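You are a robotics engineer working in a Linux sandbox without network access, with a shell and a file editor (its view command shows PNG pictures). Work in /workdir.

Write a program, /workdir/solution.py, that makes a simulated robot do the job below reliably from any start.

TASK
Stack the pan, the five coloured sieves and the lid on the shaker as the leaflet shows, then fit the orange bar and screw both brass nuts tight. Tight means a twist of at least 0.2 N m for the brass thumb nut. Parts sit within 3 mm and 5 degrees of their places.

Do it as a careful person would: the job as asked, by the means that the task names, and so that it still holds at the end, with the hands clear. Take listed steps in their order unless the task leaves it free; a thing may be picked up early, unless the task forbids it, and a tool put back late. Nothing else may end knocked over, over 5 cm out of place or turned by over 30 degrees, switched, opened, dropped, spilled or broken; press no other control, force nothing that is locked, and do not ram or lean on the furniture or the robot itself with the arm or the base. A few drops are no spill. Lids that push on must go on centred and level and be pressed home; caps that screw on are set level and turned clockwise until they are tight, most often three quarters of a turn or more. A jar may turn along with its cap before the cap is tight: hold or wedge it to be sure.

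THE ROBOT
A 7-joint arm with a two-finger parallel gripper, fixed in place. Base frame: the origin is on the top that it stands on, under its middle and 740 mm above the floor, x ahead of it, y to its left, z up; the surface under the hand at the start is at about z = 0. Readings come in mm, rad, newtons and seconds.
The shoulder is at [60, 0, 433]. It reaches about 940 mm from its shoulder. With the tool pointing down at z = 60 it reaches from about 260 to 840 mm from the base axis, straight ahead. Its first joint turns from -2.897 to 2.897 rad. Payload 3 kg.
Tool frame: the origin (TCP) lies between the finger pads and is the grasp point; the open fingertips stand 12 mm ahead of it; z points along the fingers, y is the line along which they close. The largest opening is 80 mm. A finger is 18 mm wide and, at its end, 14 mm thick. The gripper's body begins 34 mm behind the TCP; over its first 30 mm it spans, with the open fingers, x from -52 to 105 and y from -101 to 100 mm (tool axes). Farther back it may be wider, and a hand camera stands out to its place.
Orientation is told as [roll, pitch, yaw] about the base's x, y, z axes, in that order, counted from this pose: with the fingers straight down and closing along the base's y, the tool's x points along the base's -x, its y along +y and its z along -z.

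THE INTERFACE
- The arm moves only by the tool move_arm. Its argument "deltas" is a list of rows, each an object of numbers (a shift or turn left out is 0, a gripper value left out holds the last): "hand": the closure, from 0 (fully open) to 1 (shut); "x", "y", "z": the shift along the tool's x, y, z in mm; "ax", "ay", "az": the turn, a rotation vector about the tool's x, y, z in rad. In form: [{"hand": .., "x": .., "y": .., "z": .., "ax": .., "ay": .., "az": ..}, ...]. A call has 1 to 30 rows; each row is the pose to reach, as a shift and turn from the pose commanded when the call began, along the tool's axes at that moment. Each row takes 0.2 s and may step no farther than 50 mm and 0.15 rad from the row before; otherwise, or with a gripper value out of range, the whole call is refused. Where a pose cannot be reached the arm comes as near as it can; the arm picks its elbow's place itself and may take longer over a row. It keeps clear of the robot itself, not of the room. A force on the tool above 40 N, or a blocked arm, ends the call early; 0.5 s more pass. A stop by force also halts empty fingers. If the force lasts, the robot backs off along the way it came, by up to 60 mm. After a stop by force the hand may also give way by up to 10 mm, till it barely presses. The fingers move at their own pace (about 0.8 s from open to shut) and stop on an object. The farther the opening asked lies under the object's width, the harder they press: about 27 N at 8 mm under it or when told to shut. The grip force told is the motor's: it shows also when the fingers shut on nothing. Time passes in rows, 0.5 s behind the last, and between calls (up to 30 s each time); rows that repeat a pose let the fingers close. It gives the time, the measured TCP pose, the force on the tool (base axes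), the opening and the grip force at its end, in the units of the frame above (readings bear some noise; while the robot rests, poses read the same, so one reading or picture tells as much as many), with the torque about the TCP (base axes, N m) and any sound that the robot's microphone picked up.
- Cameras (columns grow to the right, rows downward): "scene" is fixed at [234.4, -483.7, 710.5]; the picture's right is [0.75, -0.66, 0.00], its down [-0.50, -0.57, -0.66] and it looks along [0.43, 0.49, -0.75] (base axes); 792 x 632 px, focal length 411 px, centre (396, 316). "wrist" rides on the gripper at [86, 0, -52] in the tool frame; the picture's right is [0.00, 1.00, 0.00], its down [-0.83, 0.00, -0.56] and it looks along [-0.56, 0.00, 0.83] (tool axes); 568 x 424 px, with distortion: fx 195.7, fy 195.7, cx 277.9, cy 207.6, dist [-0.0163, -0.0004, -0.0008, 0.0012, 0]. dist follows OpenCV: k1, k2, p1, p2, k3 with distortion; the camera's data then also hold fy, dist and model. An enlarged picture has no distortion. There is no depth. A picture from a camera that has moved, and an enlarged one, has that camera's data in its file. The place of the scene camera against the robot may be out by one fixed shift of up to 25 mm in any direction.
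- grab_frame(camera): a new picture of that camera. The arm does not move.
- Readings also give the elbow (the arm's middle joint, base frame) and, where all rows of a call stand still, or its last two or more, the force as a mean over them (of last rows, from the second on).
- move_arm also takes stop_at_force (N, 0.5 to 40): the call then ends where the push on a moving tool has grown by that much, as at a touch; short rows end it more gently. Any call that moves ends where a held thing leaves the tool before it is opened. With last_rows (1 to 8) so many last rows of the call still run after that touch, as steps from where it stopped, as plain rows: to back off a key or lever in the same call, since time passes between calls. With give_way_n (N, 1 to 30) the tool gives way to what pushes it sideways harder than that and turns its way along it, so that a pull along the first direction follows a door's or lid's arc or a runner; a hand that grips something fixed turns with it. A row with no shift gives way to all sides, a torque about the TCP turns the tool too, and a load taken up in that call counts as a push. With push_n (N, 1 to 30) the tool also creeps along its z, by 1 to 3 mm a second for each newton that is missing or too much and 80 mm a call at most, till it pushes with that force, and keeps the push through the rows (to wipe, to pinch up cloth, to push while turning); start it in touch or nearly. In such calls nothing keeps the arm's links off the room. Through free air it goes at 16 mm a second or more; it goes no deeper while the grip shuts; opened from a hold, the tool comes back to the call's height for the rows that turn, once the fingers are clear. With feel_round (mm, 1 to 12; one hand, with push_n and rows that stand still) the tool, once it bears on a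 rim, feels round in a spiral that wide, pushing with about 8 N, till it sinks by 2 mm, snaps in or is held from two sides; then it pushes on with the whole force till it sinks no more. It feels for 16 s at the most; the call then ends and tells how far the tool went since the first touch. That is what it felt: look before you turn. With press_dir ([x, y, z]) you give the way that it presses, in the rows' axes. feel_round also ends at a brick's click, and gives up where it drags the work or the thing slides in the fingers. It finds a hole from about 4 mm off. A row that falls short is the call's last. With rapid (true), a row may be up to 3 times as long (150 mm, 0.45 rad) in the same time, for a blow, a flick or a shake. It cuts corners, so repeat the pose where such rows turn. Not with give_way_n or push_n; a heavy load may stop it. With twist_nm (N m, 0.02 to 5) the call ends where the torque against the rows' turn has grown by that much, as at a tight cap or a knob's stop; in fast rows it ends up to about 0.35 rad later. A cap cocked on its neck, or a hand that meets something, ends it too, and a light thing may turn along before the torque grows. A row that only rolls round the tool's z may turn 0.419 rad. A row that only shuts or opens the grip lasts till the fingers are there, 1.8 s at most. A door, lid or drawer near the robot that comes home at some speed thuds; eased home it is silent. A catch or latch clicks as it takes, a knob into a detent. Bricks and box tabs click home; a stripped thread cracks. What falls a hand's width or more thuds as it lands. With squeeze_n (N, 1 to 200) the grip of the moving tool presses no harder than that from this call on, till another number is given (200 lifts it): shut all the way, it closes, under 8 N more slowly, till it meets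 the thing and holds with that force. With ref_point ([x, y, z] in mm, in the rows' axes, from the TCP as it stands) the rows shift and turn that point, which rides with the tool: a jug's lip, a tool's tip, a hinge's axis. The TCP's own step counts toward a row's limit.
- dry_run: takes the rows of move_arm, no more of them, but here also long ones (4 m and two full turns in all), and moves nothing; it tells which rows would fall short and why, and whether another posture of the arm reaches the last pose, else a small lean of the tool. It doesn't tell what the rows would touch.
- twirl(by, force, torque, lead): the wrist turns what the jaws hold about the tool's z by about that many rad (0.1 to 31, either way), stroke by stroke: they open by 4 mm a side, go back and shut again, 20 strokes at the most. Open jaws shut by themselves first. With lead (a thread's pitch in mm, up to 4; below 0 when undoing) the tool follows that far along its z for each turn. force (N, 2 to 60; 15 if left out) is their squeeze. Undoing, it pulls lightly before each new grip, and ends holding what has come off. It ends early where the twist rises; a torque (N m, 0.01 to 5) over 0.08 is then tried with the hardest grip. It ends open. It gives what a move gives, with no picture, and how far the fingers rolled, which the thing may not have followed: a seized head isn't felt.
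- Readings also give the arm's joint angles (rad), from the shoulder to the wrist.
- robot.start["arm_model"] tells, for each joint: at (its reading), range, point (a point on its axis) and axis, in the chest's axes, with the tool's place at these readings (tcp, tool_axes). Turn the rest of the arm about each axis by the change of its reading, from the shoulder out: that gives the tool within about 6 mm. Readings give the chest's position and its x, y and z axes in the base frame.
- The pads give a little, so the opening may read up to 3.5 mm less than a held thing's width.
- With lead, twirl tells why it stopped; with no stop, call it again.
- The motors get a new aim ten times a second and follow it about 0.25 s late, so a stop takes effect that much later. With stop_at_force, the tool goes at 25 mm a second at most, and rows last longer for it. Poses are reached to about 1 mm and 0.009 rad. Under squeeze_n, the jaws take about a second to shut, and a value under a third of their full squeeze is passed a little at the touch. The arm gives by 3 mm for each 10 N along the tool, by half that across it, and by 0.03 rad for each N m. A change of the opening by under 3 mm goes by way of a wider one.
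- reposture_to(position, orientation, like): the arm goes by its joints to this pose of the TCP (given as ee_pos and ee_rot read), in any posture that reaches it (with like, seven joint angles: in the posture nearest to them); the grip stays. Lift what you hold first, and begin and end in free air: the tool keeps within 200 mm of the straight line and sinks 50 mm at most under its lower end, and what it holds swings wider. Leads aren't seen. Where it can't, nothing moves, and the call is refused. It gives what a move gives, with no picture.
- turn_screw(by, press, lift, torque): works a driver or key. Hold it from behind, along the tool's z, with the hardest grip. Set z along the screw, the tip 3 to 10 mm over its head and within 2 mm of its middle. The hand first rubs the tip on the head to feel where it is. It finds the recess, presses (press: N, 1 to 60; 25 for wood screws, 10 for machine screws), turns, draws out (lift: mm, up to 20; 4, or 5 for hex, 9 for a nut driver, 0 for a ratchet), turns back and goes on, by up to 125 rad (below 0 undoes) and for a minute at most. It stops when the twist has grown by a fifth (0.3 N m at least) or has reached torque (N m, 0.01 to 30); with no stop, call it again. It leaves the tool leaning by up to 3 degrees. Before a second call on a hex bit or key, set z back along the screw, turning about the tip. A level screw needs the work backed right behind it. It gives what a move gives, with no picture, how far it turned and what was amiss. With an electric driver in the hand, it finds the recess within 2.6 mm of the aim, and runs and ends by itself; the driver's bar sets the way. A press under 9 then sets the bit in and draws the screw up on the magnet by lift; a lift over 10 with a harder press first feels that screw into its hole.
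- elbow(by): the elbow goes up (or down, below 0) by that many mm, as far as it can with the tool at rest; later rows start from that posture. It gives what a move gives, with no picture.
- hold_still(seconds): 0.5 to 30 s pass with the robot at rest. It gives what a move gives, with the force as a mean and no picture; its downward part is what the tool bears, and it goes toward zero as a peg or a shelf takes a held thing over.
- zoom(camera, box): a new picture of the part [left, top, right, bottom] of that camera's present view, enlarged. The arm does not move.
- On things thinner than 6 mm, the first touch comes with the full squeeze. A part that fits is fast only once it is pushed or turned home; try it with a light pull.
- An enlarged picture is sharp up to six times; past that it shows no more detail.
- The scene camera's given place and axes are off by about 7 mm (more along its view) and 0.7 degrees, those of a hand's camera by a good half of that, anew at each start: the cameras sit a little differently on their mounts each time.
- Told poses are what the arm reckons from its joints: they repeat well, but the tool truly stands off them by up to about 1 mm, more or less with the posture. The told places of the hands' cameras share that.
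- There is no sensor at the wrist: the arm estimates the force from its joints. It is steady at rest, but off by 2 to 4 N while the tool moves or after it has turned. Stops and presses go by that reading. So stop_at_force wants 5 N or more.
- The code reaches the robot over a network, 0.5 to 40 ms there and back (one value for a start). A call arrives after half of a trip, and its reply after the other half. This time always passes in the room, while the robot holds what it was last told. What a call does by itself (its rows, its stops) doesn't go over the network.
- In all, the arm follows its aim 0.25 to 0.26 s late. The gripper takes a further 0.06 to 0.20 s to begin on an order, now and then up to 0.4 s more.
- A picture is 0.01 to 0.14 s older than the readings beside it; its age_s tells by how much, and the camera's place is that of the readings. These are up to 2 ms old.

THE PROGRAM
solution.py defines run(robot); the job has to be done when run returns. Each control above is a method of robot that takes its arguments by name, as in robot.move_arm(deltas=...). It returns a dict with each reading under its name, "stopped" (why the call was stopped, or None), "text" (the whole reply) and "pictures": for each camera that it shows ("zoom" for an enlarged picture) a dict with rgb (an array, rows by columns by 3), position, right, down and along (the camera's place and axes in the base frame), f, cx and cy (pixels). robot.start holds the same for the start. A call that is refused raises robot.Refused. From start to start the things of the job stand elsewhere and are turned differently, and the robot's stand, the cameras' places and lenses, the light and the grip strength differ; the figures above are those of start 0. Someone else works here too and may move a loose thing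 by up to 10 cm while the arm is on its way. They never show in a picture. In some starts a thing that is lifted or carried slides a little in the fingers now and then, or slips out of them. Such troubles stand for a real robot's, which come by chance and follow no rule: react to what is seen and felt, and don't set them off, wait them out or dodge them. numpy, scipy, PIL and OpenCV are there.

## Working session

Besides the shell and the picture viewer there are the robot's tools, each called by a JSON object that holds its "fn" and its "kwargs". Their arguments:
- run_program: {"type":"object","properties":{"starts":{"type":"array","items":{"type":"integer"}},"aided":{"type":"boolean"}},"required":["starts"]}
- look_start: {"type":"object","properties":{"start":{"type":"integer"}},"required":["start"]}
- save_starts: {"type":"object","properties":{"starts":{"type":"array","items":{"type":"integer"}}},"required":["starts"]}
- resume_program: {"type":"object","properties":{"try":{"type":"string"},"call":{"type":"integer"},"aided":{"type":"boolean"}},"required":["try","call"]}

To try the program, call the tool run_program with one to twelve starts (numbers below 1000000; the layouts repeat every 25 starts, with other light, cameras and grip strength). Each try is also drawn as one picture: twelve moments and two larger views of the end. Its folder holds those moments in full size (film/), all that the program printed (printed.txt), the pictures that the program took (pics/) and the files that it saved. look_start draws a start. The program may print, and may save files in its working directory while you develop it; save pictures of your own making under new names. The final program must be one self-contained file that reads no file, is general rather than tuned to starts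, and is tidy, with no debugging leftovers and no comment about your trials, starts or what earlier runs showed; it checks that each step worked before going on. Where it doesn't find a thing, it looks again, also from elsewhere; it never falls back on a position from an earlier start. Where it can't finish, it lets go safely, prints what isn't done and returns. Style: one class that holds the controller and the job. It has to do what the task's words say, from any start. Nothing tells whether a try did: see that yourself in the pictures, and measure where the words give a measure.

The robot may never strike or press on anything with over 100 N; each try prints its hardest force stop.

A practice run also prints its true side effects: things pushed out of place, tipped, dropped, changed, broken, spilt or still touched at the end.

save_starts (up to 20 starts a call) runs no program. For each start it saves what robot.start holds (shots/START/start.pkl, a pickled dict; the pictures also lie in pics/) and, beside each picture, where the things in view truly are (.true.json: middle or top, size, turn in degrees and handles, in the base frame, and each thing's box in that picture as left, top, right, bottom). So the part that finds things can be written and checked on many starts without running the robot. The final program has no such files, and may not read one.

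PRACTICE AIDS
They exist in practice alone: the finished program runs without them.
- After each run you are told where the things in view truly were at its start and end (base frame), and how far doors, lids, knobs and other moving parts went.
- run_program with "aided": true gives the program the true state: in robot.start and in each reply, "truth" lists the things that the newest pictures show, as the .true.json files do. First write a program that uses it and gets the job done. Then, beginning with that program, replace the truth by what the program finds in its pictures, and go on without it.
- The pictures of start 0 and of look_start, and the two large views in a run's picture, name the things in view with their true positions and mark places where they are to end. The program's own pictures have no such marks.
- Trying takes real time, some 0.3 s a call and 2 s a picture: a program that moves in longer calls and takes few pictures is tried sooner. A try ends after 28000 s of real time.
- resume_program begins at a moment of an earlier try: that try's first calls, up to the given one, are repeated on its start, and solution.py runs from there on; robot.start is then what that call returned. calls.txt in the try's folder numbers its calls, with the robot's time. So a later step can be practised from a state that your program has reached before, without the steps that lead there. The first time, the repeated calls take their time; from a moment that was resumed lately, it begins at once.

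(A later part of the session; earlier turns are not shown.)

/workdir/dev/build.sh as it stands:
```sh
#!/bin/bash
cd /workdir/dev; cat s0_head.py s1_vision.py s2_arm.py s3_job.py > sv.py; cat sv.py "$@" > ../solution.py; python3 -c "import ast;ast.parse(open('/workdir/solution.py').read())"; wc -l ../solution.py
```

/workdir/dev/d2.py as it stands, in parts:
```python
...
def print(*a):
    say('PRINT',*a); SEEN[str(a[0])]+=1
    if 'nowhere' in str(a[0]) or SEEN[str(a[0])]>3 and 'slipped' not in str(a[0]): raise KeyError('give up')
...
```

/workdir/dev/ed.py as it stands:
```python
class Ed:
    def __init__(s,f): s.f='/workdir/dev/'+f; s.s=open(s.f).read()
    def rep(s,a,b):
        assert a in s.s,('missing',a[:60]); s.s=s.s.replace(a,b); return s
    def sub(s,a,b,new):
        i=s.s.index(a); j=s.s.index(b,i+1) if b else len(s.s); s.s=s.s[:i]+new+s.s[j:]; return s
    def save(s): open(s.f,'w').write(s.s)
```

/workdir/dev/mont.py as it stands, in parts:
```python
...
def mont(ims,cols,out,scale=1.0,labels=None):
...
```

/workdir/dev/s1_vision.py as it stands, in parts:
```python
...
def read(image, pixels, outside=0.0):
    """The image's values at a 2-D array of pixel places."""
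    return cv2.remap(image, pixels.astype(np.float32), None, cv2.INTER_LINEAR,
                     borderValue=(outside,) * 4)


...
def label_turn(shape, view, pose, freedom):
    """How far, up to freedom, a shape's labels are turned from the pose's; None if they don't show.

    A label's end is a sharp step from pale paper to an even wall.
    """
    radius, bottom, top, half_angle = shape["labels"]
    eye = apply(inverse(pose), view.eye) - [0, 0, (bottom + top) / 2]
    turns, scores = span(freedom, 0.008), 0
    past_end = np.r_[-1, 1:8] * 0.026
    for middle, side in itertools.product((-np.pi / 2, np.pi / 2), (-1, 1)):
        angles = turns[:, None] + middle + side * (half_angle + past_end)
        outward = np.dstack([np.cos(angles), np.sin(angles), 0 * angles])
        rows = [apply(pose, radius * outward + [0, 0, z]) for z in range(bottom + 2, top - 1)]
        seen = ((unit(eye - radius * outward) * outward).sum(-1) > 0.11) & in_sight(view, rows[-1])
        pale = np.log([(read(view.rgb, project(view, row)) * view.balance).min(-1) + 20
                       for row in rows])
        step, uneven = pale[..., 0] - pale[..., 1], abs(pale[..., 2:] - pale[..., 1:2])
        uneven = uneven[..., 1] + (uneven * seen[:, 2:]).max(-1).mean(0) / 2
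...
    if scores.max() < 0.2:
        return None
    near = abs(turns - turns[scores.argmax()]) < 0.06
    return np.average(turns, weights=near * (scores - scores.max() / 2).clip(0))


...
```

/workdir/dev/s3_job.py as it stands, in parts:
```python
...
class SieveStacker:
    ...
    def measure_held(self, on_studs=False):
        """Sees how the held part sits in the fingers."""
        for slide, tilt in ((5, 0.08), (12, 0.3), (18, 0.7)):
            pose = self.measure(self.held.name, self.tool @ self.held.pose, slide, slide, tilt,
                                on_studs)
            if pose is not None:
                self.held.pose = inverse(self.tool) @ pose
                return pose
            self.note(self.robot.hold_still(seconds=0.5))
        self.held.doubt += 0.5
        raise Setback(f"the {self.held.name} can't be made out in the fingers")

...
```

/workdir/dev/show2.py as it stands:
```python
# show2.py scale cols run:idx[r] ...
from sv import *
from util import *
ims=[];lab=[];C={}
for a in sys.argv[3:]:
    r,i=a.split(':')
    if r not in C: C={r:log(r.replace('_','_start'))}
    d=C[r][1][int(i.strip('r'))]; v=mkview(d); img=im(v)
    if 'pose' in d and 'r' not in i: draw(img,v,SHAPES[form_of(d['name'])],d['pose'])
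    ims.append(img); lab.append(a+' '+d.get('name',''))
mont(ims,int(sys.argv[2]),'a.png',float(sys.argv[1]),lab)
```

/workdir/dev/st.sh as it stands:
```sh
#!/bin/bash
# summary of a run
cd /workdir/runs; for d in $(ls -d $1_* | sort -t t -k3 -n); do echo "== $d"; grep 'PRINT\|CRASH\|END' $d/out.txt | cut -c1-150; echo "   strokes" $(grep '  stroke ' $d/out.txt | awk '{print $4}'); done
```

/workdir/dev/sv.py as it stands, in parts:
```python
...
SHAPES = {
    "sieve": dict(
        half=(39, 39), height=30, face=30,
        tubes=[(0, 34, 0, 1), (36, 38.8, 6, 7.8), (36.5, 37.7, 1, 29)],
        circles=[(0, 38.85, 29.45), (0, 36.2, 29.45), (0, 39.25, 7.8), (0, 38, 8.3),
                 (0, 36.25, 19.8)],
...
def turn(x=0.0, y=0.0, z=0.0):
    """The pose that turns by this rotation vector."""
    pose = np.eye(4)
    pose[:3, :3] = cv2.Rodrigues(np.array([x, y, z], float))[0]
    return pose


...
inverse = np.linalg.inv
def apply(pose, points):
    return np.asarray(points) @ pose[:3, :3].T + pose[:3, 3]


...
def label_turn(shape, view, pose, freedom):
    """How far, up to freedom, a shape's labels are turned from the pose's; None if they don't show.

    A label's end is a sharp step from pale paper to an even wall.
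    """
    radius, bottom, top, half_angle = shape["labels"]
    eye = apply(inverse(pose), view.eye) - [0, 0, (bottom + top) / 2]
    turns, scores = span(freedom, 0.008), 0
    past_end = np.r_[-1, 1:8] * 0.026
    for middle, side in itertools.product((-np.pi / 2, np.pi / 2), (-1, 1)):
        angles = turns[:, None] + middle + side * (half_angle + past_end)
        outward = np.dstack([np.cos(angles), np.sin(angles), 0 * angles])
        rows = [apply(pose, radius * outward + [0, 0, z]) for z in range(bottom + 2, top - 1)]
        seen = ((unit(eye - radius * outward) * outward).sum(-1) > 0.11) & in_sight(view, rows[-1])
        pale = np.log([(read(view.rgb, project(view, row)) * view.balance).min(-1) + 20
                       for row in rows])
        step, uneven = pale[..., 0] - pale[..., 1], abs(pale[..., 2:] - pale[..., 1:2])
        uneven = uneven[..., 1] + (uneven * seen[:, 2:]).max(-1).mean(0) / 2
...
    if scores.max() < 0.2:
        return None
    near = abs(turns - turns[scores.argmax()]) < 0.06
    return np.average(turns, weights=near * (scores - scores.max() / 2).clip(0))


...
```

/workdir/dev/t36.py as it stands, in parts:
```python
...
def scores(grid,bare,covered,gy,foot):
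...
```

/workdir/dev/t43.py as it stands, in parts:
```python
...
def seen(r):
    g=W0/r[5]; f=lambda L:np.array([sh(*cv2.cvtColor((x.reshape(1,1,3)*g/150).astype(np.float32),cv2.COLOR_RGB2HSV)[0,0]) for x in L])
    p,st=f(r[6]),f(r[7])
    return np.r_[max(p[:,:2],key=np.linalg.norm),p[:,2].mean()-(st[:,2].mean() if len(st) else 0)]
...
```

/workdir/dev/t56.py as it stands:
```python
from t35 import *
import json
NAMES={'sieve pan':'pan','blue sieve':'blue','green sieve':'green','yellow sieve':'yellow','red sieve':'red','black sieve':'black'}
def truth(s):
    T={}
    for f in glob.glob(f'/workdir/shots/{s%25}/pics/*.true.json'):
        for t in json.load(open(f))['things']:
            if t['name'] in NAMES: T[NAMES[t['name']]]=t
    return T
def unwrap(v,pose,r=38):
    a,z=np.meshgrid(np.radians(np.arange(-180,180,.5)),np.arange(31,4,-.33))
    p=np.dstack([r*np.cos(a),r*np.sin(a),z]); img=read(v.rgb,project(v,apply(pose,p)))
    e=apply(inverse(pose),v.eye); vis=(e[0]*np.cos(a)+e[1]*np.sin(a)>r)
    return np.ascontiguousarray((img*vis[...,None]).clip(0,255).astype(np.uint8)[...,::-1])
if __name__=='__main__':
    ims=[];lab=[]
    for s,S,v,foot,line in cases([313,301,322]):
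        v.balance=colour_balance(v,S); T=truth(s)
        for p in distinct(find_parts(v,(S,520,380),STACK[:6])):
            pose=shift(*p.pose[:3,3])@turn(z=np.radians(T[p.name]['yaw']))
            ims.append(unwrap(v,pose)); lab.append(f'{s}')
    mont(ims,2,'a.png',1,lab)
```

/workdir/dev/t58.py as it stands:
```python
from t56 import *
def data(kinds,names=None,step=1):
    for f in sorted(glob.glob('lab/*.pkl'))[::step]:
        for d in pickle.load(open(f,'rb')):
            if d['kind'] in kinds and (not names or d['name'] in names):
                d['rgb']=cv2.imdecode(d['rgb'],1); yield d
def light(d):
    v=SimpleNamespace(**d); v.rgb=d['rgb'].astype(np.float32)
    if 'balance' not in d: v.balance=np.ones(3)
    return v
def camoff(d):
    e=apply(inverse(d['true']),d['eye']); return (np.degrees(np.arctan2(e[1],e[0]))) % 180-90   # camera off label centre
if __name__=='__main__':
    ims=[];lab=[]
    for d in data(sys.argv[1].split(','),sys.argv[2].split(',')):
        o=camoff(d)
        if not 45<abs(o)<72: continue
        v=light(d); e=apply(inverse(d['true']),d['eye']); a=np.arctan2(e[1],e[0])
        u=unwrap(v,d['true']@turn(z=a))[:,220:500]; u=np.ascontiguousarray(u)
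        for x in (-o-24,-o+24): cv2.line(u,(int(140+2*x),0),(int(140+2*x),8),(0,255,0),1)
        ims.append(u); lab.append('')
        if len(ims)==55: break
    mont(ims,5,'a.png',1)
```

{"fn": "run_program", "kwargs": {"starts": [500,501,502,503,504,505,506,507,508,509,510,511]}}

```text
start 500: the program ran to its end; ended at 1085 s after 828 calls; force stops 0; side effects: none; picture: runs/060_start500/film.png
truly, at the start (base frame, mm): sieve pan middle [783.0, -360.0, 15.0], turned -37.0 degrees; blue sieve middle [342.0, -127.0, 15.0], turned -66.0 degrees; green sieve middle [471.0, -380.0, 15.0], turned 76.0 degrees; yellow sieve middle [466.0, -35.0, 15.0], turned -47.0 degrees; red sieve middle [368.0, -300.0, 15.0], turned -70.0 degrees; black sieve middle [359.0, 67.0, 15.0], turned -6.0 degrees; sieve lid middle [684.0, -278.0, 14.0], turned -150.0 degrees; clamp bar middle [587.0, -116.0, 6.0], turned -73.0 degrees; brass thumb nut middle [592.0, -399.0, 7.0], turned -113.0 degrees; brass thumb nut middle [630.0, -445.0, 7.0], turned -101.0 degrees; sieve leaflet middle [715.0, 40.0, 133.0], turned -41.0 degrees
truly, at the end (base frame, mm): sieve pan middle [506.0, -215.0, 51.0], turned 135.0 degrees; blue sieve middle [506.0, -216.0, 75.0], turned -45.0 degrees; green sieve middle [506.0, -216.0, 99.0], turned 135.0 degrees; yellow sieve middle [506.0, -216.0, 123.0], turned -45.0 degrees; red sieve middle [506.0, -216.0, 147.0], turned -45.0 degrees; black sieve middle [506.0, -216.0, 171.0], turned -45.0 degrees; sieve lid middle [506.0, -216.0, 194.0], turned -179.0 degrees; clamp bar middle [506.0, -216.0, 214.0], turned -45.0 degrees; brass thumb nut middle [453.0, -163.0, 227.0], turned -61.0 degrees; brass thumb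 nut middle [558.0, -268.0, 227.0], turned 156.0 degrees; sieve leaflet middle [715.0, 40.0, 133.0], turned -41.0 degrees; bearing bar middle [772.0, -468.0, 15.0], turned -45.0 degrees

start 501: the program ran to its end; ended at 362 s after 237 calls; force stops 0; side effects: sv pan is still touched; picture: runs/060_start501/film.png
truly, at the start (base frame, mm): sieve pan middle [745.0, 300.0, 15.0], turned 146.0 degrees; blue sieve middle [270.0, 64.0, 15.0], turned -22.0 degrees; green sieve middle [601.0, 167.0, 15.0], turned 74.0 degrees; yellow sieve middle [465.0, 68.0, 15.0], turned -18.0 degrees; red sieve middle [284.0, 285.0, 15.0], turned -4.0 degrees; black sieve middle [148.0, 306.0, 15.0], turned 172.0 degrees; sieve lid middle [618.0, 329.0, 14.0], turned 59.0 degrees; clamp bar middle [453.0, 366.0, 6.0], turned -15.0 degrees; brass thumb nut middle [742.0, 96.0, 7.0], turned 76.0 degrees; brass thumb nut middle [613.0, 78.0, 7.0], turned -135.0 degrees
truly, at the end (base frame, mm): sieve pan middle [461.0, 204.0, 70.0], turned 140.0 degrees; blue sieve middle [270.0, 64.0, 15.0], turned -22.0 degrees; green sieve middle [601.0, 167.0, 15.0], turned 74.0 degrees; yellow sieve middle [392.0, 70.0, 15.0], turned -15.0 degrees; red sieve middle [284.0, 285.0, 15.0], turned -4.0 degrees; black sieve middle [148.0, 306.0, 15.0], turned 172.0 degrees; sieve lid middle [618.0, 329.0, 14.0], turned 59.0 degrees; clamp bar middle [453.0, 366.0, 6.0], turned -15.0 degrees; brass thumb nut middle [742.0, 96.0, 7.0], turned 76.0 degrees; sieve leaflet middle [463.0, 540.0, 133.0], turned -4.0 degrees; bearing bar middle [827.0, 215.0, 15.0], turned 0.0 degrees; bearing bar middle [875.0, 215.0, 15.0], turned 0.0 degrees

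start 502: the program ran to its end; ended at 971 s after 685 calls; force stops 0; side effects: none; picture: runs/060_start502/film.png
truly, at the start (base frame, mm): sieve pan middle [740.0, -318.0, 15.0], turned -134.0 degrees; blue sieve middle [225.0, 31.0, 15.0], turned -63.0 degrees; green sieve middle [609.0, -359.0, 15.0], turned -97.0 degrees; yellow sieve middle [442.0, 24.0, 15.0], turned -169.0 degrees; red sieve middle [307.0, -156.0, 15.0], turned -22.0 degrees; black sieve middle [401.0, 179.0, 15.0], turned 12.0 degrees; sieve lid middle [660.0, -220.0, 14.0], turned 114.0 degrees; clamp bar middle [552.0, -99.0, 6.0], turned -45.0 degrees; brass thumb nut middle [474.0, -351.0, 7.0], turned 106.0 degrees; brass thumb nut middle [569.0, -180.0, 7.0], turned 69.0 degrees
truly, at the end (base frame, mm): sieve pan middle [470.0, -181.0, 51.0], turned 93.0 degrees; blue sieve middle [471.0, -181.0, 75.0], turned -45.0 degrees; green sieve middle [471.0, -180.0, 99.0], turned 134.0 degrees; yellow sieve middle [471.0, -181.0, 123.0], turned 136.0 degrees; red sieve middle [470.0, -181.0, 147.0], turned -44.0 degrees; black sieve middle [470.0, -181.0, 171.0], turned -44.0 degrees; sieve lid middle [471.0, -181.0, 194.0], turned 124.0 degrees; clamp bar middle [471.0, -181.0, 214.0], turned -45.0 degrees; brass thumb nut middle [418.0, -128.0, 227.0], turned 65.0 degrees; brass thumb nut middle [523.0, -233.0, 227.0], turned 143.0 degrees; sieve leaflet middle [710.0, 48.0, 133.0], turned -47.0 degrees; bearing bar middle [737.0, -433.0, 15.0], turned -45.0 degrees

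start 503: the program ran to its end; ended at 854 s after 597 calls; force stops 0; side effects: none; picture: runs/060_start503/film.png
truly, at the start (base frame, mm): sieve pan middle [817.0, -204.0, 15.0], turned -125.0 degrees; blue sieve middle [206.0, 18.0, 15.0], turned -104.0 degrees; green sieve middle [495.0, -363.0, 15.0], turned 135.0 degrees; yellow sieve middle [424.0, 77.0, 15.0], turned -109.0 degrees; red sieve middle [352.0, -38.0, 15.0], turned -62.0 degrees; black sieve middle [341.0, -210.0, 15.0], turned 51.0 degrees; sieve lid middle [658.0, -324.0, 14.0], turned 128.0 degrees; clamp bar middle [545.0, -68.0, 6.0], turned 0.0 degrees; brass thumb nut middle [602.0, -385.0, 7.0], turned 96.0 degrees; brass thumb nut middle [663.0, -147.0, 7.0], turned -34.0 degrees
truly, at the end (base frame, mm): sieve pan middle [470.0, -180.0, 51.0], turned -84.0 degrees; blue sieve middle [470.0, -180.0, 75.0], turned 135.0 degrees; green sieve middle [470.0, -180.0, 99.0], turned 135.0 degrees; yellow sieve middle [470.0, -180.0, 123.0], turned 134.0 degrees; red sieve middle [471.0, -180.0, 147.0], turned 136.0 degrees; black sieve middle [471.0, -180.0, 171.0], turned 135.0 degrees; sieve lid middle [471.0, -180.0, 194.0], turned 83.0 degrees; clamp bar middle [470.0, -179.0, 214.0], turned -45.0 degrees; brass thumb nut middle [523.0, -233.0, 227.0], turned 98.0 degrees; brass thumb nut middle [418.0, -128.0, 227.0], turned -45.0 degrees; bearing bar middle [737.0, -433.0, 15.0], turned -45.0 degrees; sieve leaflet middle [677.0, 93.0, 133.0], turned -40.0 degrees

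start 504: the program ran to its end; ended at 730 s after 521 calls; force stops 0; side effects: none; picture: runs/060_start504/film.png
truly, at the start (base frame, mm): sieve pan middle [656.0, -262.0, 15.0], turned 130.0 degrees; blue sieve middle [224.0, -12.0, 15.0], turned -100.0 degrees; green sieve middle [457.0, -389.0, 15.0], turned -21.0 degrees; yellow sieve middle [373.0, -292.0, 15.0], turned -139.0 degrees; red sieve middle [293.0, -186.0, 15.0], turned 179.0 degrees; black sieve middle [327.0, 111.0, 15.0], turned 165.0 degrees; sieve lid middle [568.0, -430.0, 14.0], turned 46.0 degrees; clamp bar middle [448.0, -24.0, 6.0], turned -21.0 degrees; brass thumb nut middle [605.0, -152.0, 7.0], turned 29.0 degrees; brass thumb nut middle [714.0, -189.0, 7.0], turned -69.0 degrees; sieve leaflet middle [718.0, 64.0, 133.0], turned -47.0 degrees; yellow t-shirt middle [241.0, 270.0, 35.0], its own corners (two of the hem, then the upper outer ends) [[301.0, 323.0, 2.0], [261.0, 257.0, 1.0], [160.0, 327.0, 1.0], [336.0, 261.0, 3.0]], the middle of its top edge [139.0, 242.0, 2.0], 17% lying open
truly, at the end (base frame, mm): sieve pan middle [470.0, -180.0, 51.0], turned -44.0 degrees; blue sieve middle [470.0, -181.0, 75.0], turned 135.0 degrees; green sieve middle [470.0, -181.0, 99.0], turned -46.0 degrees; yellow sieve middle [470.0, -181.0, 123.0], turned 136.0 degrees; red sieve middle [470.0, -180.0, 147.0], turned 135.0 degrees; black sieve middle [471.0, -180.0, 171.0], turned -44.0 degrees; sieve lid middle [471.0, -181.0, 194.0], turned 79.0 degrees; clamp bar middle [470.0, -180.0, 214.0], turned -45.0 degrees; brass thumb nut middle [523.0, -233.0, 227.0], turned 10.0 degrees; brass thumb nut middle [418.0, -128.0, 227.0], turned -94.0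 degrees; sieve leaflet middle [718.0, 64.0, 133.0], turned -47.0 degrees; bearing bar middle [737.0, -433.0, 15.0], turned -45.0 degrees

start 505: the program ran to its end; ended at 963 s after 684 calls; force stops 0; side effects: none; picture: runs/060_start505/film.png
truly, at the start (base frame, mm): sieve pan middle [750.0, 258.0, 15.0], turned 9.0 degrees; blue sieve middle [233.0, 109.0, 15.0], turned -36.0 degrees; green sieve middle [576.0, 79.0, 15.0], turned 68.0 degrees; yellow sieve middle [324.0, 335.0, 15.0], turned 124.0 degrees; red sieve middle [432.0, 17.0, 15.0], turned -89.0 degrees; black sieve middle [203.0, 266.0, 15.0], turned -89.0 degrees; sieve lid middle [627.0, 220.0, 14.0], turned 17.0 degrees; clamp bar middle [478.0, 345.0, 6.0], turned -36.0 degrees; brass thumb nut middle [766.0, 23.0, 7.0], turned 129.0 degrees; brass thumb nut middle [723.0, 373.0, 7.0], turned -150.0 degrees
truly, at the end (base frame, mm): sieve pan middle [460.0, 205.0, 51.0], turned -39.0 degrees; blue sieve middle [460.0, 205.0, 75.0], turned -180.0 degrees; green sieve middle [461.0, 205.0, 99.0], turned -180.0 degrees; yellow sieve middle [461.0, 205.0, 123.0], turned 179.0 degrees; red sieve middle [460.0, 205.0, 147.0], turned 0.0 degrees; black sieve middle [460.0, 205.0, 171.0], turned -179.0 degrees; sieve lid middle [460.0, 205.0, 194.0], turned -28.0 degrees; clamp bar middle [461.0, 204.0, 214.0], turned -180.0 degrees; brass thumb nut middle [534.0, 205.0, 227.0], turned 110.0 degrees; brass thumb nut middle [386.0, 205.0, 227.0], turned 177.0 degrees; sieve leaflet middle [478.0, 526.0, 133.0], turned 1.0 degrees; bearing bar middle [827.0, 215.0, 15.0], turned 0.0 degrees

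start 506: the program ran to its end; ended at 768 s after 566 calls; force stops 0; side effects: none; picture: runs/060_start506/film.png
truly, at the start (base frame, mm): sieve pan middle [284.0, -763.0, 15.0], turned -78.0 degrees; blue sieve middle [16.0, -456.0, 15.0], turned -30.0 degrees; green sieve middle [-7.0, -658.0, 15.0], turned -68.0 degrees; yellow sieve middle [296.0, -292.0, 15.0], turned 86.0 degrees; red sieve middle [27.0, -311.0, 15.0], turned 134.0 degrees; black sieve middle [187.0, -273.0, 15.0], turned -85.0 degrees; sieve lid middle [260.0, -628.0, 14.0], turned -54.0 degrees; clamp bar middle [293.0, -461.0, 6.0], turned -70.0 degrees; brass thumb nut middle [78.0, -783.0, 7.0], turned 125.0 degrees; brass thumb nut middle [161.0, -616.0, 7.0], turned -43.0 degrees
truly, at the end (base frame, mm): sieve pan middle [155.0, -460.0, 51.0], turned -132.0 degrees; blue sieve middle [155.0, -460.0, 75.0], turned -89.0 degrees; green sieve middle [155.0, -460.0, 99.0], turned -91.0 degrees; yellow sieve middle [155.0, -460.0, 123.0], turned 91.0 degrees; red sieve middle [155.0, -460.0, 147.0], turned 91.0 degrees; black sieve middle [156.0, -460.0, 171.0], turned -90.0 degrees; sieve lid middle [156.0, -461.0, 194.0], turned -39.0 degrees; clamp bar middle [155.0, -461.0, 214.0], turned -90.0 degrees; brass thumb nut middle [155.0, -534.0, 227.0], turned 87.0 degrees; brass thumb nut middle [155.0, -386.0, 227.0], turned -85.0 degrees; sieve leaflet middle [482.0, -426.0, 133.0], turned -90.0 degrees; bearing bar middle [165.0, -827.0, 15.0], turned -90.0 degrees

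start 507: the program ran to its end; ended at 696 s after 509 calls; force stops 0; side effects: none; picture: runs/060_start507/film.png
truly, at the start (base frame, mm): sieve pan middle [710.0, -347.0, 15.0], turned -34.0 degrees; blue sieve middle [239.0, -32.0, 15.0], turned -100.0 degrees; green sieve middle [449.0, -457.0, 15.0], turned -138.0 degrees; yellow sieve middle [419.0, 56.0, 15.0], turned -77.0 degrees; red sieve middle [553.0, -69.0, 15.0], turned -19.0 degrees; black sieve middle [292.0, 115.0, 15.0], turned -67.0 degrees; sieve lid middle [652.0, -203.0, 14.0], turned 47.0 degrees; clamp bar middle [327.0, -176.0, 6.0], turned 123.0 degrees; brass thumb nut middle [606.0, -341.0, 7.0], turned 27.0 degrees; brass thumb nut middle [525.0, -310.0, 7.0], turned 158.0 degrees; sieve leaflet middle [711.0, 23.0, 133.0], turned -42.0 degrees
truly, at the end (base frame, mm): sieve pan middle [470.0, -180.0, 51.0], turned -84.0 degrees; blue sieve middle [470.0, -180.0, 75.0], turned -46.0 degrees; green sieve middle [470.0, -180.0, 99.0], turned -44.0 degrees; yellow sieve middle [470.0, -180.0, 123.0], turned -45.0 degrees; red sieve middle [470.0, -180.0, 147.0], turned -46.0 degrees; black sieve middle [470.0, -180.0, 171.0], turned 134.0 degrees; sieve lid middle [471.0, -181.0, 194.0], turned 62.0 degrees; clamp bar middle [470.0, -180.0, 214.0], turned 135.0 degrees; brass thumb nut middle [523.0, -233.0, 227.0], turned 16.0 degrees; brass thumb nut middle [418.0, -128.0, 227.0], turned 175.0 degrees; sieve leaflet middle [711.0, 23.0, 133.0], turned -42.0 degrees; bearing bar middle [737.0, -433.0, 15.0], turned -45.0 degrees

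start 508: the program ran to its end; ended at 628 s after 449 calls; force stops 0; side effects: none; picture: runs/060_start508/film.png
truly, at the start (base frame, mm): sieve pan middle [728.0, -313.0, 15.0], turned 137.0 degrees; blue sieve middle [218.0, -33.0, 15.0], turned -68.0 degrees; green sieve middle [609.0, -380.0, 15.0], turned -60.0 degrees; yellow sieve middle [410.0, 13.0, 15.0], turned -18.0 degrees; red sieve middle [294.0, -222.0, 15.0], turned 51.0 degrees; black sieve middle [295.0, 107.0, 15.0], turned 114.0 degrees; sieve lid middle [613.0, -229.0, 14.0], turned -46.0 degrees; clamp bar middle [420.0, -351.0, 6.0], turned 140.0 degrees; brass thumb nut middle [688.0, -120.0, 7.0], turned -56.0 degrees; brass thumb nut middle [581.0, -295.0, 7.0], turned 137.0 degrees; sieve leaflet middle [730.0, 22.0, 133.0], turned -45.0 degrees
truly, at the end (base frame, mm): sieve pan middle [470.0, -180.0, 51.0], turned -45.0 degrees; blue sieve middle [470.0, -181.0, 75.0], turned -45.0 degrees; green sieve middle [470.0, -181.0, 99.0], turned 136.0 degrees; yellow sieve middle [470.0, -181.0, 123.0], turned -45.0 degrees; red sieve middle [470.0, -181.0, 147.0], turned -45.0 degrees; black sieve middle [470.0, -181.0, 171.0], turned -45.0 degrees; sieve lid middle [470.0, -181.0, 194.0], turned -76.0 degrees; clamp bar middle [470.0, -181.0, 214.0], turned 135.0 degrees; brass thumb nut middle [418.0, -128.0, 227.0], turned -98.0 degrees; brass thumb nut middle [523.0, -233.0, 227.0], turned 96.0 degrees; sieve leaflet middle [730.0, 22.0, 133.0], turned -45.0 degrees; bearing bar middle [737.0, -433.0, 15.0], turned -45.0 degrees

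start 509: the program ran to its end; ended at 844 s after 575 calls; force stops 0; side effects: none; picture: runs/060_start509/film.png
truly, at the start (base frame, mm): sieve pan middle [598.0, -329.0, 15.0], turned 139.0 degrees; blue sieve middle [302.0, -87.0, 15.0], turned -77.0 degrees; green sieve middle [471.0, -383.0, 15.0], turned 5.0 degrees; yellow sieve middle [459.0, 13.0, 15.0], turned -69.0 degrees; red sieve middle [371.0, -295.0, 15.0], turned -113.0 degrees; black sieve middle [329.0, 129.0, 15.0], turned -18.0 degrees; sieve lid middle [721.0, -288.0, 14.0], turned 49.0 degrees; clamp bar middle [574.0, -103.0, 6.0], turned 104.0 degrees; brass thumb nut middle [516.0, -467.0, 7.0], turned -107.0 degrees; brass thumb nut middle [653.0, -487.0, 7.0], turned 83.0 degrees
truly, at the end (base frame, mm): sieve pan middle [470.0, -180.0, 51.0], turned 96.0 degrees; blue sieve middle [470.0, -181.0, 75.0], turned 136.0 degrees; green sieve middle [470.0, -180.0, 99.0], turned -45.0 degrees; yellow sieve middle [470.0, -180.0, 123.0], turned -44.0 degrees; red sieve middle [470.0, -180.0, 147.0], turned -44.0 degrees; black sieve middle [470.0, -181.0, 171.0], turned 134.0 degrees; sieve lid middle [471.0, -181.0, 194.0], turned 49.0 degrees; clamp bar middle [470.0, -180.0, 214.0], turned -45.0 degrees; brass thumb nut middle [523.0, -233.0, 227.0], turned -114.0 degrees; brass thumb nut middle [418.0, -128.0, 227.0], turned 75.0 degrees; sieve leaflet middle [685.0, 38.0, 133.0], turned -46.0 degrees; bearing bar middle [737.0, -433.0, 15.0], turned -45.0 degrees

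start 510: the program ran to its end; ended at 751 s after 536 calls; force stops 0; side effects: none; picture: runs/060_start510/film.png
truly, at the start (base frame, mm): sieve pan middle [654.0, -397.0, 15.0], turned -65.0 degrees; blue sieve middle [248.0, 35.0, 15.0], turned -59.0 degrees; green sieve middle [682.0, -227.0, 15.0], turned -49.0 degrees; yellow sieve middle [409.0, -34.0, 15.0], turned -11.0 degrees; red sieve middle [399.0, -287.0, 15.0], turned -37.0 degrees; black sieve middle [358.0, 131.0, 15.0], turned 72.0 degrees; sieve lid middle [463.0, -421.0, 14.0], turned 142.0 degrees; clamp bar middle [579.0, -83.0, 6.0], turned -46.0 degrees; brass thumb nut middle [850.0, -224.0, 7.0], turned -85.0 degrees; brass thumb nut middle [783.0, -353.0, 7.0], turned 87.0 degrees
truly, at the end (base frame, mm): sieve pan middle [470.0, -180.0, 51.0], turned -80.0 degrees; blue sieve middle [470.0, -180.0, 75.0], turned -46.0 degrees; green sieve middle [470.0, -180.0, 99.0], turned 134.0 degrees; yellow sieve middle [470.0, -180.0, 123.0], turned 136.0 degrees; red sieve middle [470.0, -181.0, 147.0], turned -44.0 degrees; black sieve middle [469.0, -180.0, 171.0], turned -45.0 degrees; sieve lid middle [470.0, -180.0, 194.0], turned 172.0 degrees; clamp bar middle [470.0, -181.0, 214.0], turned -45.0 degrees; brass thumb nut middle [418.0, -128.0, 227.0], turned 27.0 degrees; brass thumb nut middle [523.0, -233.0, 227.0], turned -102.0 degrees; sieve leaflet middle [713.0, 64.0, 133.0], turned -46.0 degrees; bearing bar middle [737.0, -433.0, 15.0], turned -45.0 degrees

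start 511: the program ran to its end; ended at 793 s after 563 calls; force stops 0; side effects: none; picture: runs/060_start511/film.png
truly, at the start (base frame, mm): sieve pan middle [764.0, -349.0, 15.0], turned 60.0 degrees; blue sieve middle [221.0, -41.0, 15.0], turned -88.0 degrees; green sieve middle [509.0, -522.0, 15.0], turned -23.0 degrees; yellow sieve middle [461.0, 10.0, 15.0], turned -38.0 degrees; red sieve middle [355.0, -125.0, 15.0], turned -5.0 degrees; black sieve middle [413.0, 144.0, 15.0], turned 131.0 degrees; sieve lid middle [671.0, -281.0, 14.0], turned -40.0 degrees; clamp bar middle [580.0, -117.0, 6.0], turned -62.0 degrees; brass thumb nut middle [707.0, -457.0, 7.0], turned 76.0 degrees; brass thumb nut middle [625.0, -510.0, 7.0], turned -121.0 degrees
truly, at the end (base frame, mm): sieve pan middle [506.0, -216.0, 51.0], turned 136.0 degrees; blue sieve middle [506.0, -216.0, 75.0], turned -44.0 degrees; green sieve middle [506.0, -216.0, 99.0], turned 136.0 degrees; yellow sieve middle [506.0, -216.0, 123.0], turned -45.0 degrees; red sieve middle [505.0, -216.0, 147.0], turned 135.0 degrees; black sieve middle [505.0, -215.0, 171.0], turned 135.0 degrees; sieve lid middle [505.0, -214.0, 194.0], turned -52.0 degrees; clamp bar middle [505.0, -216.0, 214.0], turned -45.0 degrees; brass thumb nut middle [558.0, -268.0, 227.0], turned 37.0 degrees; brass thumb nut middle [453.0, -163.0, 227.0], turned 137.0 degrees; sieve leaflet middle [748.0, -33.0, 133.0], turned -47.0 degrees; bearing bar middle [772.0, -468.0, 15.0], turned -45.0 degrees
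```

```bash
cd /workdir/dev && ./st.sh 060 | grep -v 'strokes\|END\|is built'; for s in 500 501 502 503 505 506 507 509 510; do echo $s; grep 'meas.* pan ' ../runs/060_start$s/out.txt | head -8 | awk '{printf "%s:%s %s %s %s %s| ", $3,substr($4,1,4),$5,$(NF-3),$(NF-2),$NF}'; echo; done
```

```text
== 060_start500
  78.4 PRINT Setback: the pan isn't where it was seen
 130.5 PRINT Setback: the pan doesn't show its labels
 220.1 PRINT Setback: the blue slipped out of the fingers
 252.4 PRINT Setback: the blue doesn't show its labels
 375.5 PRINT Setback: the red slipped out of the fingers
 519.9 PRINT Setback: the bar can't be made out in the fingers
 539.7 PRINT Setback: the bar can't be made out in the fingers
 602.0 PRINT Setback: the nut slipped out of the fingers
== 060_start501
  82.5 PRINT Setback: the hand met something on its way down
 196.5 PRINT Setback: the pan doesn't show its labels
 241.4 PRINT Setback: the hand met something on its way down
 300.6 PRINT Setback: the hand met something on its way down
 362.3 PRINT Setback: the hand met something on its way down
 362.3 CRASH Traceback (most recent call last):
== 060_start502
  74.5 PRINT Setback: the pan doesn't show its labels
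  93.8 PRINT Setback: the pan isn't where it was seen
 142.5 PRINT Setback: the pan doesn't show its labels
 189.6 PRINT Setback: the hand met something on its way down
 276.7 PRINT Setback: the blue doesn't show its labels
 342.8 PRINT Setback: the green slipped out of the fingers
 383.5 PRINT Setback: the green doesn't show its labels
 446.8 PRINT Setback: the yellow doesn't show its labels
 473.7 PRINT Setback: the yellow doesn't show its labels
== 060_start503
  56.4 PRINT Setback: the pan slipped out of the fingers
 107.6 PRINT Setback: the hand met something on its way down
 172.2 PRINT Setback: the hand met something on its way down
 353.3 PRINT Setback: the yellow doesn't show its labels
 450.5 PRINT Setback: the black doesn't show its labels
== 060_start504
 158.8 PRINT Setback: the blue doesn't show its labels
 369.5 PRINT Setback: the bar slipped out of the fingers
 573.1 PRINT Setback: the nut slipped out of the fingers
== 060_start505
  60.5 PRINT Setback: the pan doesn't show its labels
  88.5 PRINT Setback: the pan doesn't show its labels
 113.8 PRINT Setback: the pan slipped out of the fingers
 143.1 PRINT Setback: the pan doesn't show its labels
 191.1 PRINT Setback: the hand met something on its way down
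 270.1 PRINT Setback: the blue slipped out of the fingers
 536.2 PRINT Setback: the bar can't be made out in the fingers
 560.7 PRINT Setback: the hand met something on its way down
 607.1 PRINT Setback: the bar can't be made out in the fingers
 676.2 PRINT Setback: the nut slipped out of the fingers
== 060_start506
  73.4 PRINT Setback: the hand met something on its way down
 136.0 PRINT Setback: the hand met something on its way down
 277.4 PRINT Setback: the yellow doesn't show its labels
 418.4 PRINT Setback: the hand met something on its way to the bar
== 060_start507
  77.5 PRINT Setback: the hand met something on its way down
== 060_start508
== 060_start509
 100.5 PRINT Setback: the hand met something on its way down
 142.7 PRINT Setback: the pan doesn't show its labels
 189.4 PRINT Setback: the hand met something on its way down
 262.2 PRINT Setback: there is no clear way for the arm
 322.0 PRINT Setback: the blue doesn't show its labels
== 060_start510
  74.9 PRINT Setback: the hand met something on its way down
 396.1 PRINT Setback: the bar can't be made out in the fingers
 414.6 PRINT Setback: the bar can't be made out in the fingers
== 060_start511
  58.3 PRINT Setback: the pan slipped out of the fingers
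  95.0 PRINT Setback: the pan doesn't show its labels
 121.9 PRINT Setback: the pan slipped out of the fingers
 189.7 PRINT Setback: the blue doesn't show its labels
500
17:read pan LAB 8.6 8.6| 19:has_ pan LAB -1.7 6.9| 20:meas pan LAB 0.0 -11.9| 21:read pan LAB -1.2 -13.4| 42:read pan LAB -13.8 -13.8| 44:has_ pan LAB 0.8 -13.0| 45:meas pan [-0. -0.3 NOLAB| 46:read pan LAB 7.6 138.8| 
501
17:read pan LAB -34.1 -34.1| 19:has_ pan LAB -0.3 -34.3| 20:meas pan LAB -0.0 -0.1| 21:meas pan LAB 0.0 0.1| 22:meas pan LAB 40.1 39.8| 23:meas pan LAB 0.0 39.7| 48:look pan 3.2 -2. NOLAB| 49:read pan LAB -40.4 -40.4| 
502
23:read pan LAB -88.2 -88.2| 25:has_ pan [-0.3 0.4 NOLAB| 26:meas pan [-0.2 0.3 NOLAB| 27:read pan LAB -1.4 -42.2| 41:read pan LAB -40.9 -40.9| 43:has_ pan LAB -1.0 -41.9| 44:meas pan [-0.3 0.1 NOLAB| 45:read pan LAB -1.5 158.2| 
503
17:read pan LAB -79.8 -79.8| 19:has_ pan LAB 0.1 -79.6| 26:read pan LAB -79.6 -79.6| 28:has_ pan LAB 0.2 -79.4| 29:meas pan LAB -0.0 -0.0| 30:meas pan LAB -0.0 -0.0| 31:meas pan LAB 39.9 39.9| 32:meas pan LAB 0.0 39.9| 
505
17:read pan LAB 9.7 9.7| 19:has_ pan [-0.6 -0.1 NOLAB| 20:meas pan [-0.3 -0.1 NOLAB| 21:read pan LAB 3.6 -24.9| 23:has_ pan LAB 0.0 -24.9| 24:meas pan 0.2 -0.2 NOLAB| 25:read pan LAB -0.3 -28.9| 27:has_ pan LAB 1.3 -27.7| 
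506
17:read pan LAB 12.2 12.2| 19:has_ pan 0.6 -0.3 NOLAB| 20:meas pan LAB 0.0 0.1| 21:meas pan LAB -0.0 -0.1| 22:meas pan LAB 39.1 39.5| 23:meas pan LAB -0.0 39.4| 24:meas pan LAB -0.0 -24.6| 25:look pan d [-1.6 -8.6]| 
507
17:read pan LAB 10.9 10.9| 19:has_ pan [-0.1 0.2 NOLAB| 20:meas pan LAB -0.0 -0.2| 21:meas pan LAB -0.0 0.3| 22:meas pan LAB 40.1 39.8| 23:meas pan LAB -0.0 39.7| 48:look pan [-0.4 0.3 NOLAB| 
509
17:read pan LAB 4.2 4.2| 19:has_ pan LAB 0.0 4.2| 20:meas pan LAB 0.0 16.0| 21:read pan LAB 0.6 16.9| 23:has_ pan LAB 0.1 17.0| 24:meas pan LAB 0.0 0.4| 25:meas pan LAB 0.0 -0.1| 26:meas pan LAB -39.6 -39.7| 
510
17:read pan LAB -19.8 -19.8| 19:has_ pan LAB 1.0 -18.9| 20:meas pan LAB 0.0 -0.1| 21:meas pan 0.1 -0. NOLAB| 22:meas pan LAB 40.7 40.6| 23:meas pan LAB 0.0 40.6| 48:look pan [-0.1 -0.3 NOLAB| 
```

```bash
cd /workdir/dev && python - <<'E'
from ed import Ed
Ed("s3_job.py").rep('''slide, slide, tilt,
                                on_studs)''','''slide, slide, tilt,
                                on_studs=on_studs)''').save()
E
./build.sh d2.py; python show2.py 0.7 4 060_502:23r 060_502:25r 060_502:26r 060_507:19r 060_507:20r 060_507:21r 060_507:22r 060_510:21r
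```

```text
1783 ../solution.py
```

View /workdir/dev/a.png

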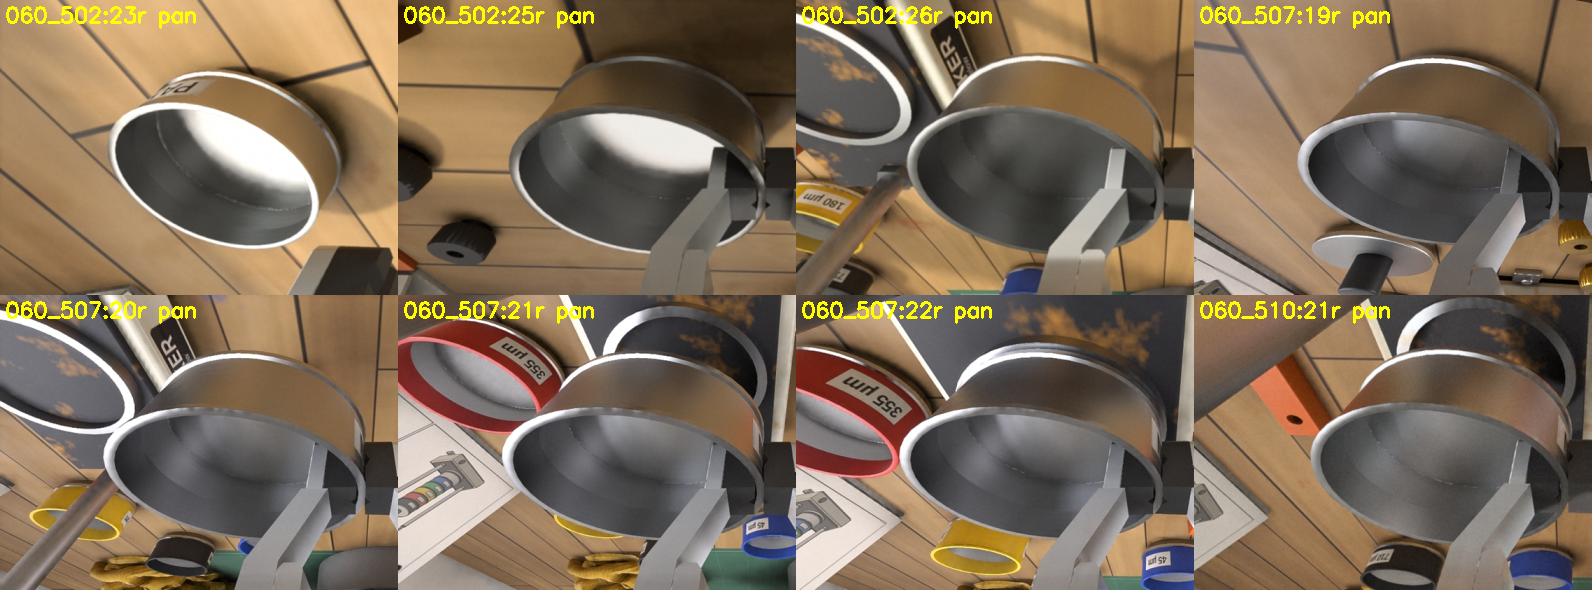

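```bash
cd /workdir/dev && cat > t63.py <<'E'
from t58 import *
import inspect
base=inspect.getsource(label_turn).replace("    if scores.max() < 0.2:\n        return None\n","    return turns,scores\n")
V={'base':base}
for zz in ('top+2','top+1.5','bottom-1.5'):
    V[zz]=base.replace("for z in range(bottom + 2, top - 1)]",f"for z in [*range(bottom + 2, top - 1), {zz}]]").replace("scores += np.percentile(step - uneven, 25, axis=0)","scores += np.percentile((step - uneven)[:-1] - step[-1].clip(0), 25, axis=0)")
V['r/4']=V['top+2'].replace(".mean(0) / 2",".mean(0) / 4")
V['r0']=V['top+2'].replace(".mean(0) / 2",".mean(0) * 0")
V['short']=V['top+2'].replace("1:8]","1:6]")
D=list(data(('hover','grip','gate','above','seat'),('pan',)))
for k,src in V.items():
    exec(src); R=[]
    for d in D:
        e=apply(inverse(d['true']),d['eye'])
        if np.hypot(*e[:2])<75: continue
        t,s=label_turn(SHAPES['sieve'],light(d),d['true'],1.57); m=abs(t)<.16
        R.append((abs(camoff(d)),s[m].max(),s[~m].max(),s[~m&(abs(t)<.45)].max()))
    R=np.array(R); a=R[(R[:,0]>28)&(R[:,0]<58)]; b=R[(R[:,0]>=58)&(R[:,0]<70)]
    print(k,len(a),'true',np.sort(a[:,1])[:7],len(b),np.sort(b[:,1])[:7],'false',np.sort(R[:,2])[::-1][:6],'wins',((R[:,2]>R[:,1])&(R[:,2]>.15)).sum(),'near',np.sort(R[:,3])[::-1][:4])
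E
python t63.py
```

```text
base 65 true [0.22 0.29 0.3  0.31 0.32 0.42 0.43] 55 [0.   0.07 0.09 0.16 0.19 0.22 0.25] false [0.64 0.58 0.56 0.56 0.54 0.52] wins 17 near [0.43 0.36 0.33 0.31]
top+2 65 true [0.22 0.25 0.29 0.3  0.33 0.36 0.4 ] 55 [0.   0.   0.05 0.07 0.07 0.14 0.16] false [0.56 0.55 0.47 0.45 0.43 0.41] wins 7 near [0.43 0.28 0.24 0.15]
top+1.5 65 true [0.22 0.25 0.29 0.3  0.33 0.37 0.4 ] 55 [0.   0.   0.04 0.04 0.1  0.11 0.16] false [0.57 0.54 0.54 0.46 0.46 0.44] wins 6 near [0.43 0.28 0.16 0.15]
bottom-1.5 65 true [0.19 0.23 0.27 0.29 0.3  0.32 0.39] 55 [0.   0.05 0.08 0.1  0.15 0.15 0.21] false [0.51 0.51 0.49 0.49 0.47 0.43] wins 11 near [0.23 0.22 0.18 0.17]
r/4 65 true [0.27 0.31 0.32 0.34 0.36 0.42 0.43] 55 [0.   0.03 0.09 0.1  0.12 0.16 0.19] false [0.59 0.56 0.49 0.47 0.44 0.44] wins 9 near [0.44 0.31 0.27 0.2 ]
r0 65 true [0.32 0.35 0.36 0.39 0.39 0.45 0.47] 55 [0.02 0.08 0.12 0.13 0.16 0.19 0.22] false [0.61 0.58 0.52 0.47 0.47 0.47] wins 11 near [0.46 0.35 0.3  0.24]
short 65 true [0.24 0.28 0.33 0.33 0.36 0.39 0.42] 55 [0.   0.   0.06 0.08 0.08 0.15 0.16] false [0.57 0.55 0.47 0.45 0.43 0.41] wins 8 near [0.43 0.29 0.25 0.18]
```

```bash
cd /workdir/dev && cat > t64.py <<'E'
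from t58 import *
import inspect
base=inspect.getsource(label_turn).replace("    if scores.max() < 0.2:\n        return None\n","    return turns,scores\n")
src=base.replace("for z in range(bottom + 2, top - 1)]","for z in [bottom-1.5,*range(bottom + 2, top - 1), top+2]]").replace("scores += np.percentile(step - uneven, 25, axis=0)","scores += np.percentile((step - uneven)[1:-1] - step[[0,-1]].max(0).clip(0), 25, axis=0)")
exec(src); R=[];ims=[];lab=[]
for d in data(('hover','grip','gate','above','seat'),('pan',)):
    e=apply(inverse(d['true']),d['eye']); v=light(d)
    if np.hypot(*e[:2])<75: continue
    t,s=label_turn(SHAPES['sieve'],v,d['true'],1.57); m=abs(t)<.16
    R.append((abs(camoff(d)),s[m].max(),s[~m].max(),s[~m&(abs(t)<.45)].max()))
    if R[-1][2]>.2 or R[-1][0]<58 and R[-1][1]<.3:
        o=camoff(d); u=np.ascontiguousarray(unwrap(v,d['true']@turn(z=np.arctan2(e[1],e[0])),38.3)[:,220:500]); f=np.degrees(t[~m][s[~m].argmax()])
        for x in (-o-24,-o+24):
            cv2.line(u,(int(140+2*x),0),(int(140+2*x),8),(0,255,0),1); x=(x+f+90)%180-90; cv2.line(u,(int(140+2*x),70),(int(140+2*x),82),(0,0,255),1)
        ims.append(np.r_[np.zeros((26,280,3),np.uint8),u]); lab.append('%d %s %.2f %.2f'%(d['s'],d['kind'][:2],*R[-1][1:3]))
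R=np.array(R); a=R[(R[:,0]>28)&(R[:,0]<58)]; b=R[(R[:,0]>=58)&(R[:,0]<70)]
print(len(a),'true',np.sort(a[:,1])[:7],len(b),np.sort(b[:,1])[:7],'false',np.sort(R[:,2])[::-1][:6],'wins',((R[:,2]>R[:,1])&(R[:,2]>.15)).sum(),'near',np.sort(R[:,3])[::-1][:4],len(ims))
mont(ims[:35],5,'a.png',1,lab)
E
python t64.py
```

```text
65 true [0.19 0.22 0.25 0.29 0.29 0.33 0.35] 55 [0.   0.   0.05 0.05 0.07 0.13 0.15] false [0.51 0.47 0.46 0.42 0.39 0.39] wins 5 near [0.23 0.18 0.17 0.12] 23
```

View /workdir/dev/a.png

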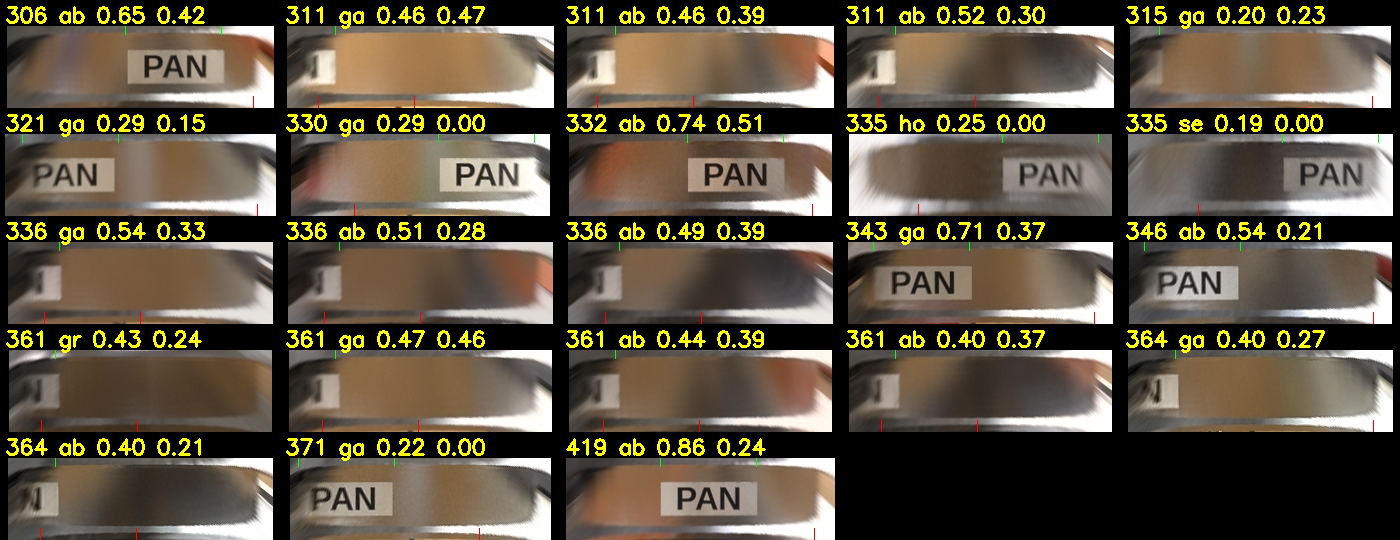

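```bash
cd /workdir/dev && python - <<'E'
from ed import Ed
Ed("s1_vision.py").rep('''        uneven = uneven[..., 1] + (uneven * seen[:, 2:]).max(-1).mean(0) / 2
        scores += np.percentile(step - uneven, 25, axis=0).clip(0) * seen[:, :2].all(1)
''','''        scores += np.percentile(step - uneven.mean(-1), 25, axis=0).clip(0) * seen.all(1)
''').save()
s=open('t63.py').read(); i=s.index("for zz in"); j=s.index("D=list")
open('t63.py','w').write(s[:i]+'''V['max']=base.replace("uneven.mean(-1)","uneven.max(-1)")
V['1.5']=base.replace("uneven.mean(-1)","1.5*uneven.mean(-1)")
V['short']=V['max'].replace("1:8]","1:6]")
'''+s[j:])
E
./build.sh d2.py; python t63.py
```

```text
1782 ../solution.py
base 65 true [0.27 0.3  0.32 0.35 0.35 0.45 0.47] 55 [0.06 0.15 0.16 0.22 0.22 0.28 0.3 ] false [0.74 0.74 0.69 0.68 0.68 0.66] wins 30 near [0.59 0.58 0.58 0.58]
max 65 true [0.21 0.21 0.24 0.25 0.27 0.39 0.4 ] 55 [0.04 0.12 0.13 0.15 0.2  0.25 0.28] false [0.57 0.53 0.53 0.44 0.44 0.43] wins 14 near [0.42 0.32 0.3  0.3 ]
1.5 65 true [0.21 0.27 0.28 0.28 0.32 0.41 0.41] 55 [0.05 0.11 0.12 0.19 0.2  0.26 0.29] false [0.57 0.55 0.53 0.46 0.45 0.44] wins 16 near [0.44 0.31 0.31 0.31]
short 65 true [0.25 0.3  0.31 0.32 0.35 0.44 0.45] 55 [0.04 0.13 0.13 0.2  0.21 0.27 0.28] false [0.58 0.57 0.56 0.45 0.44 0.44] wins 15 near [0.45 0.35 0.35 0.33]
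```

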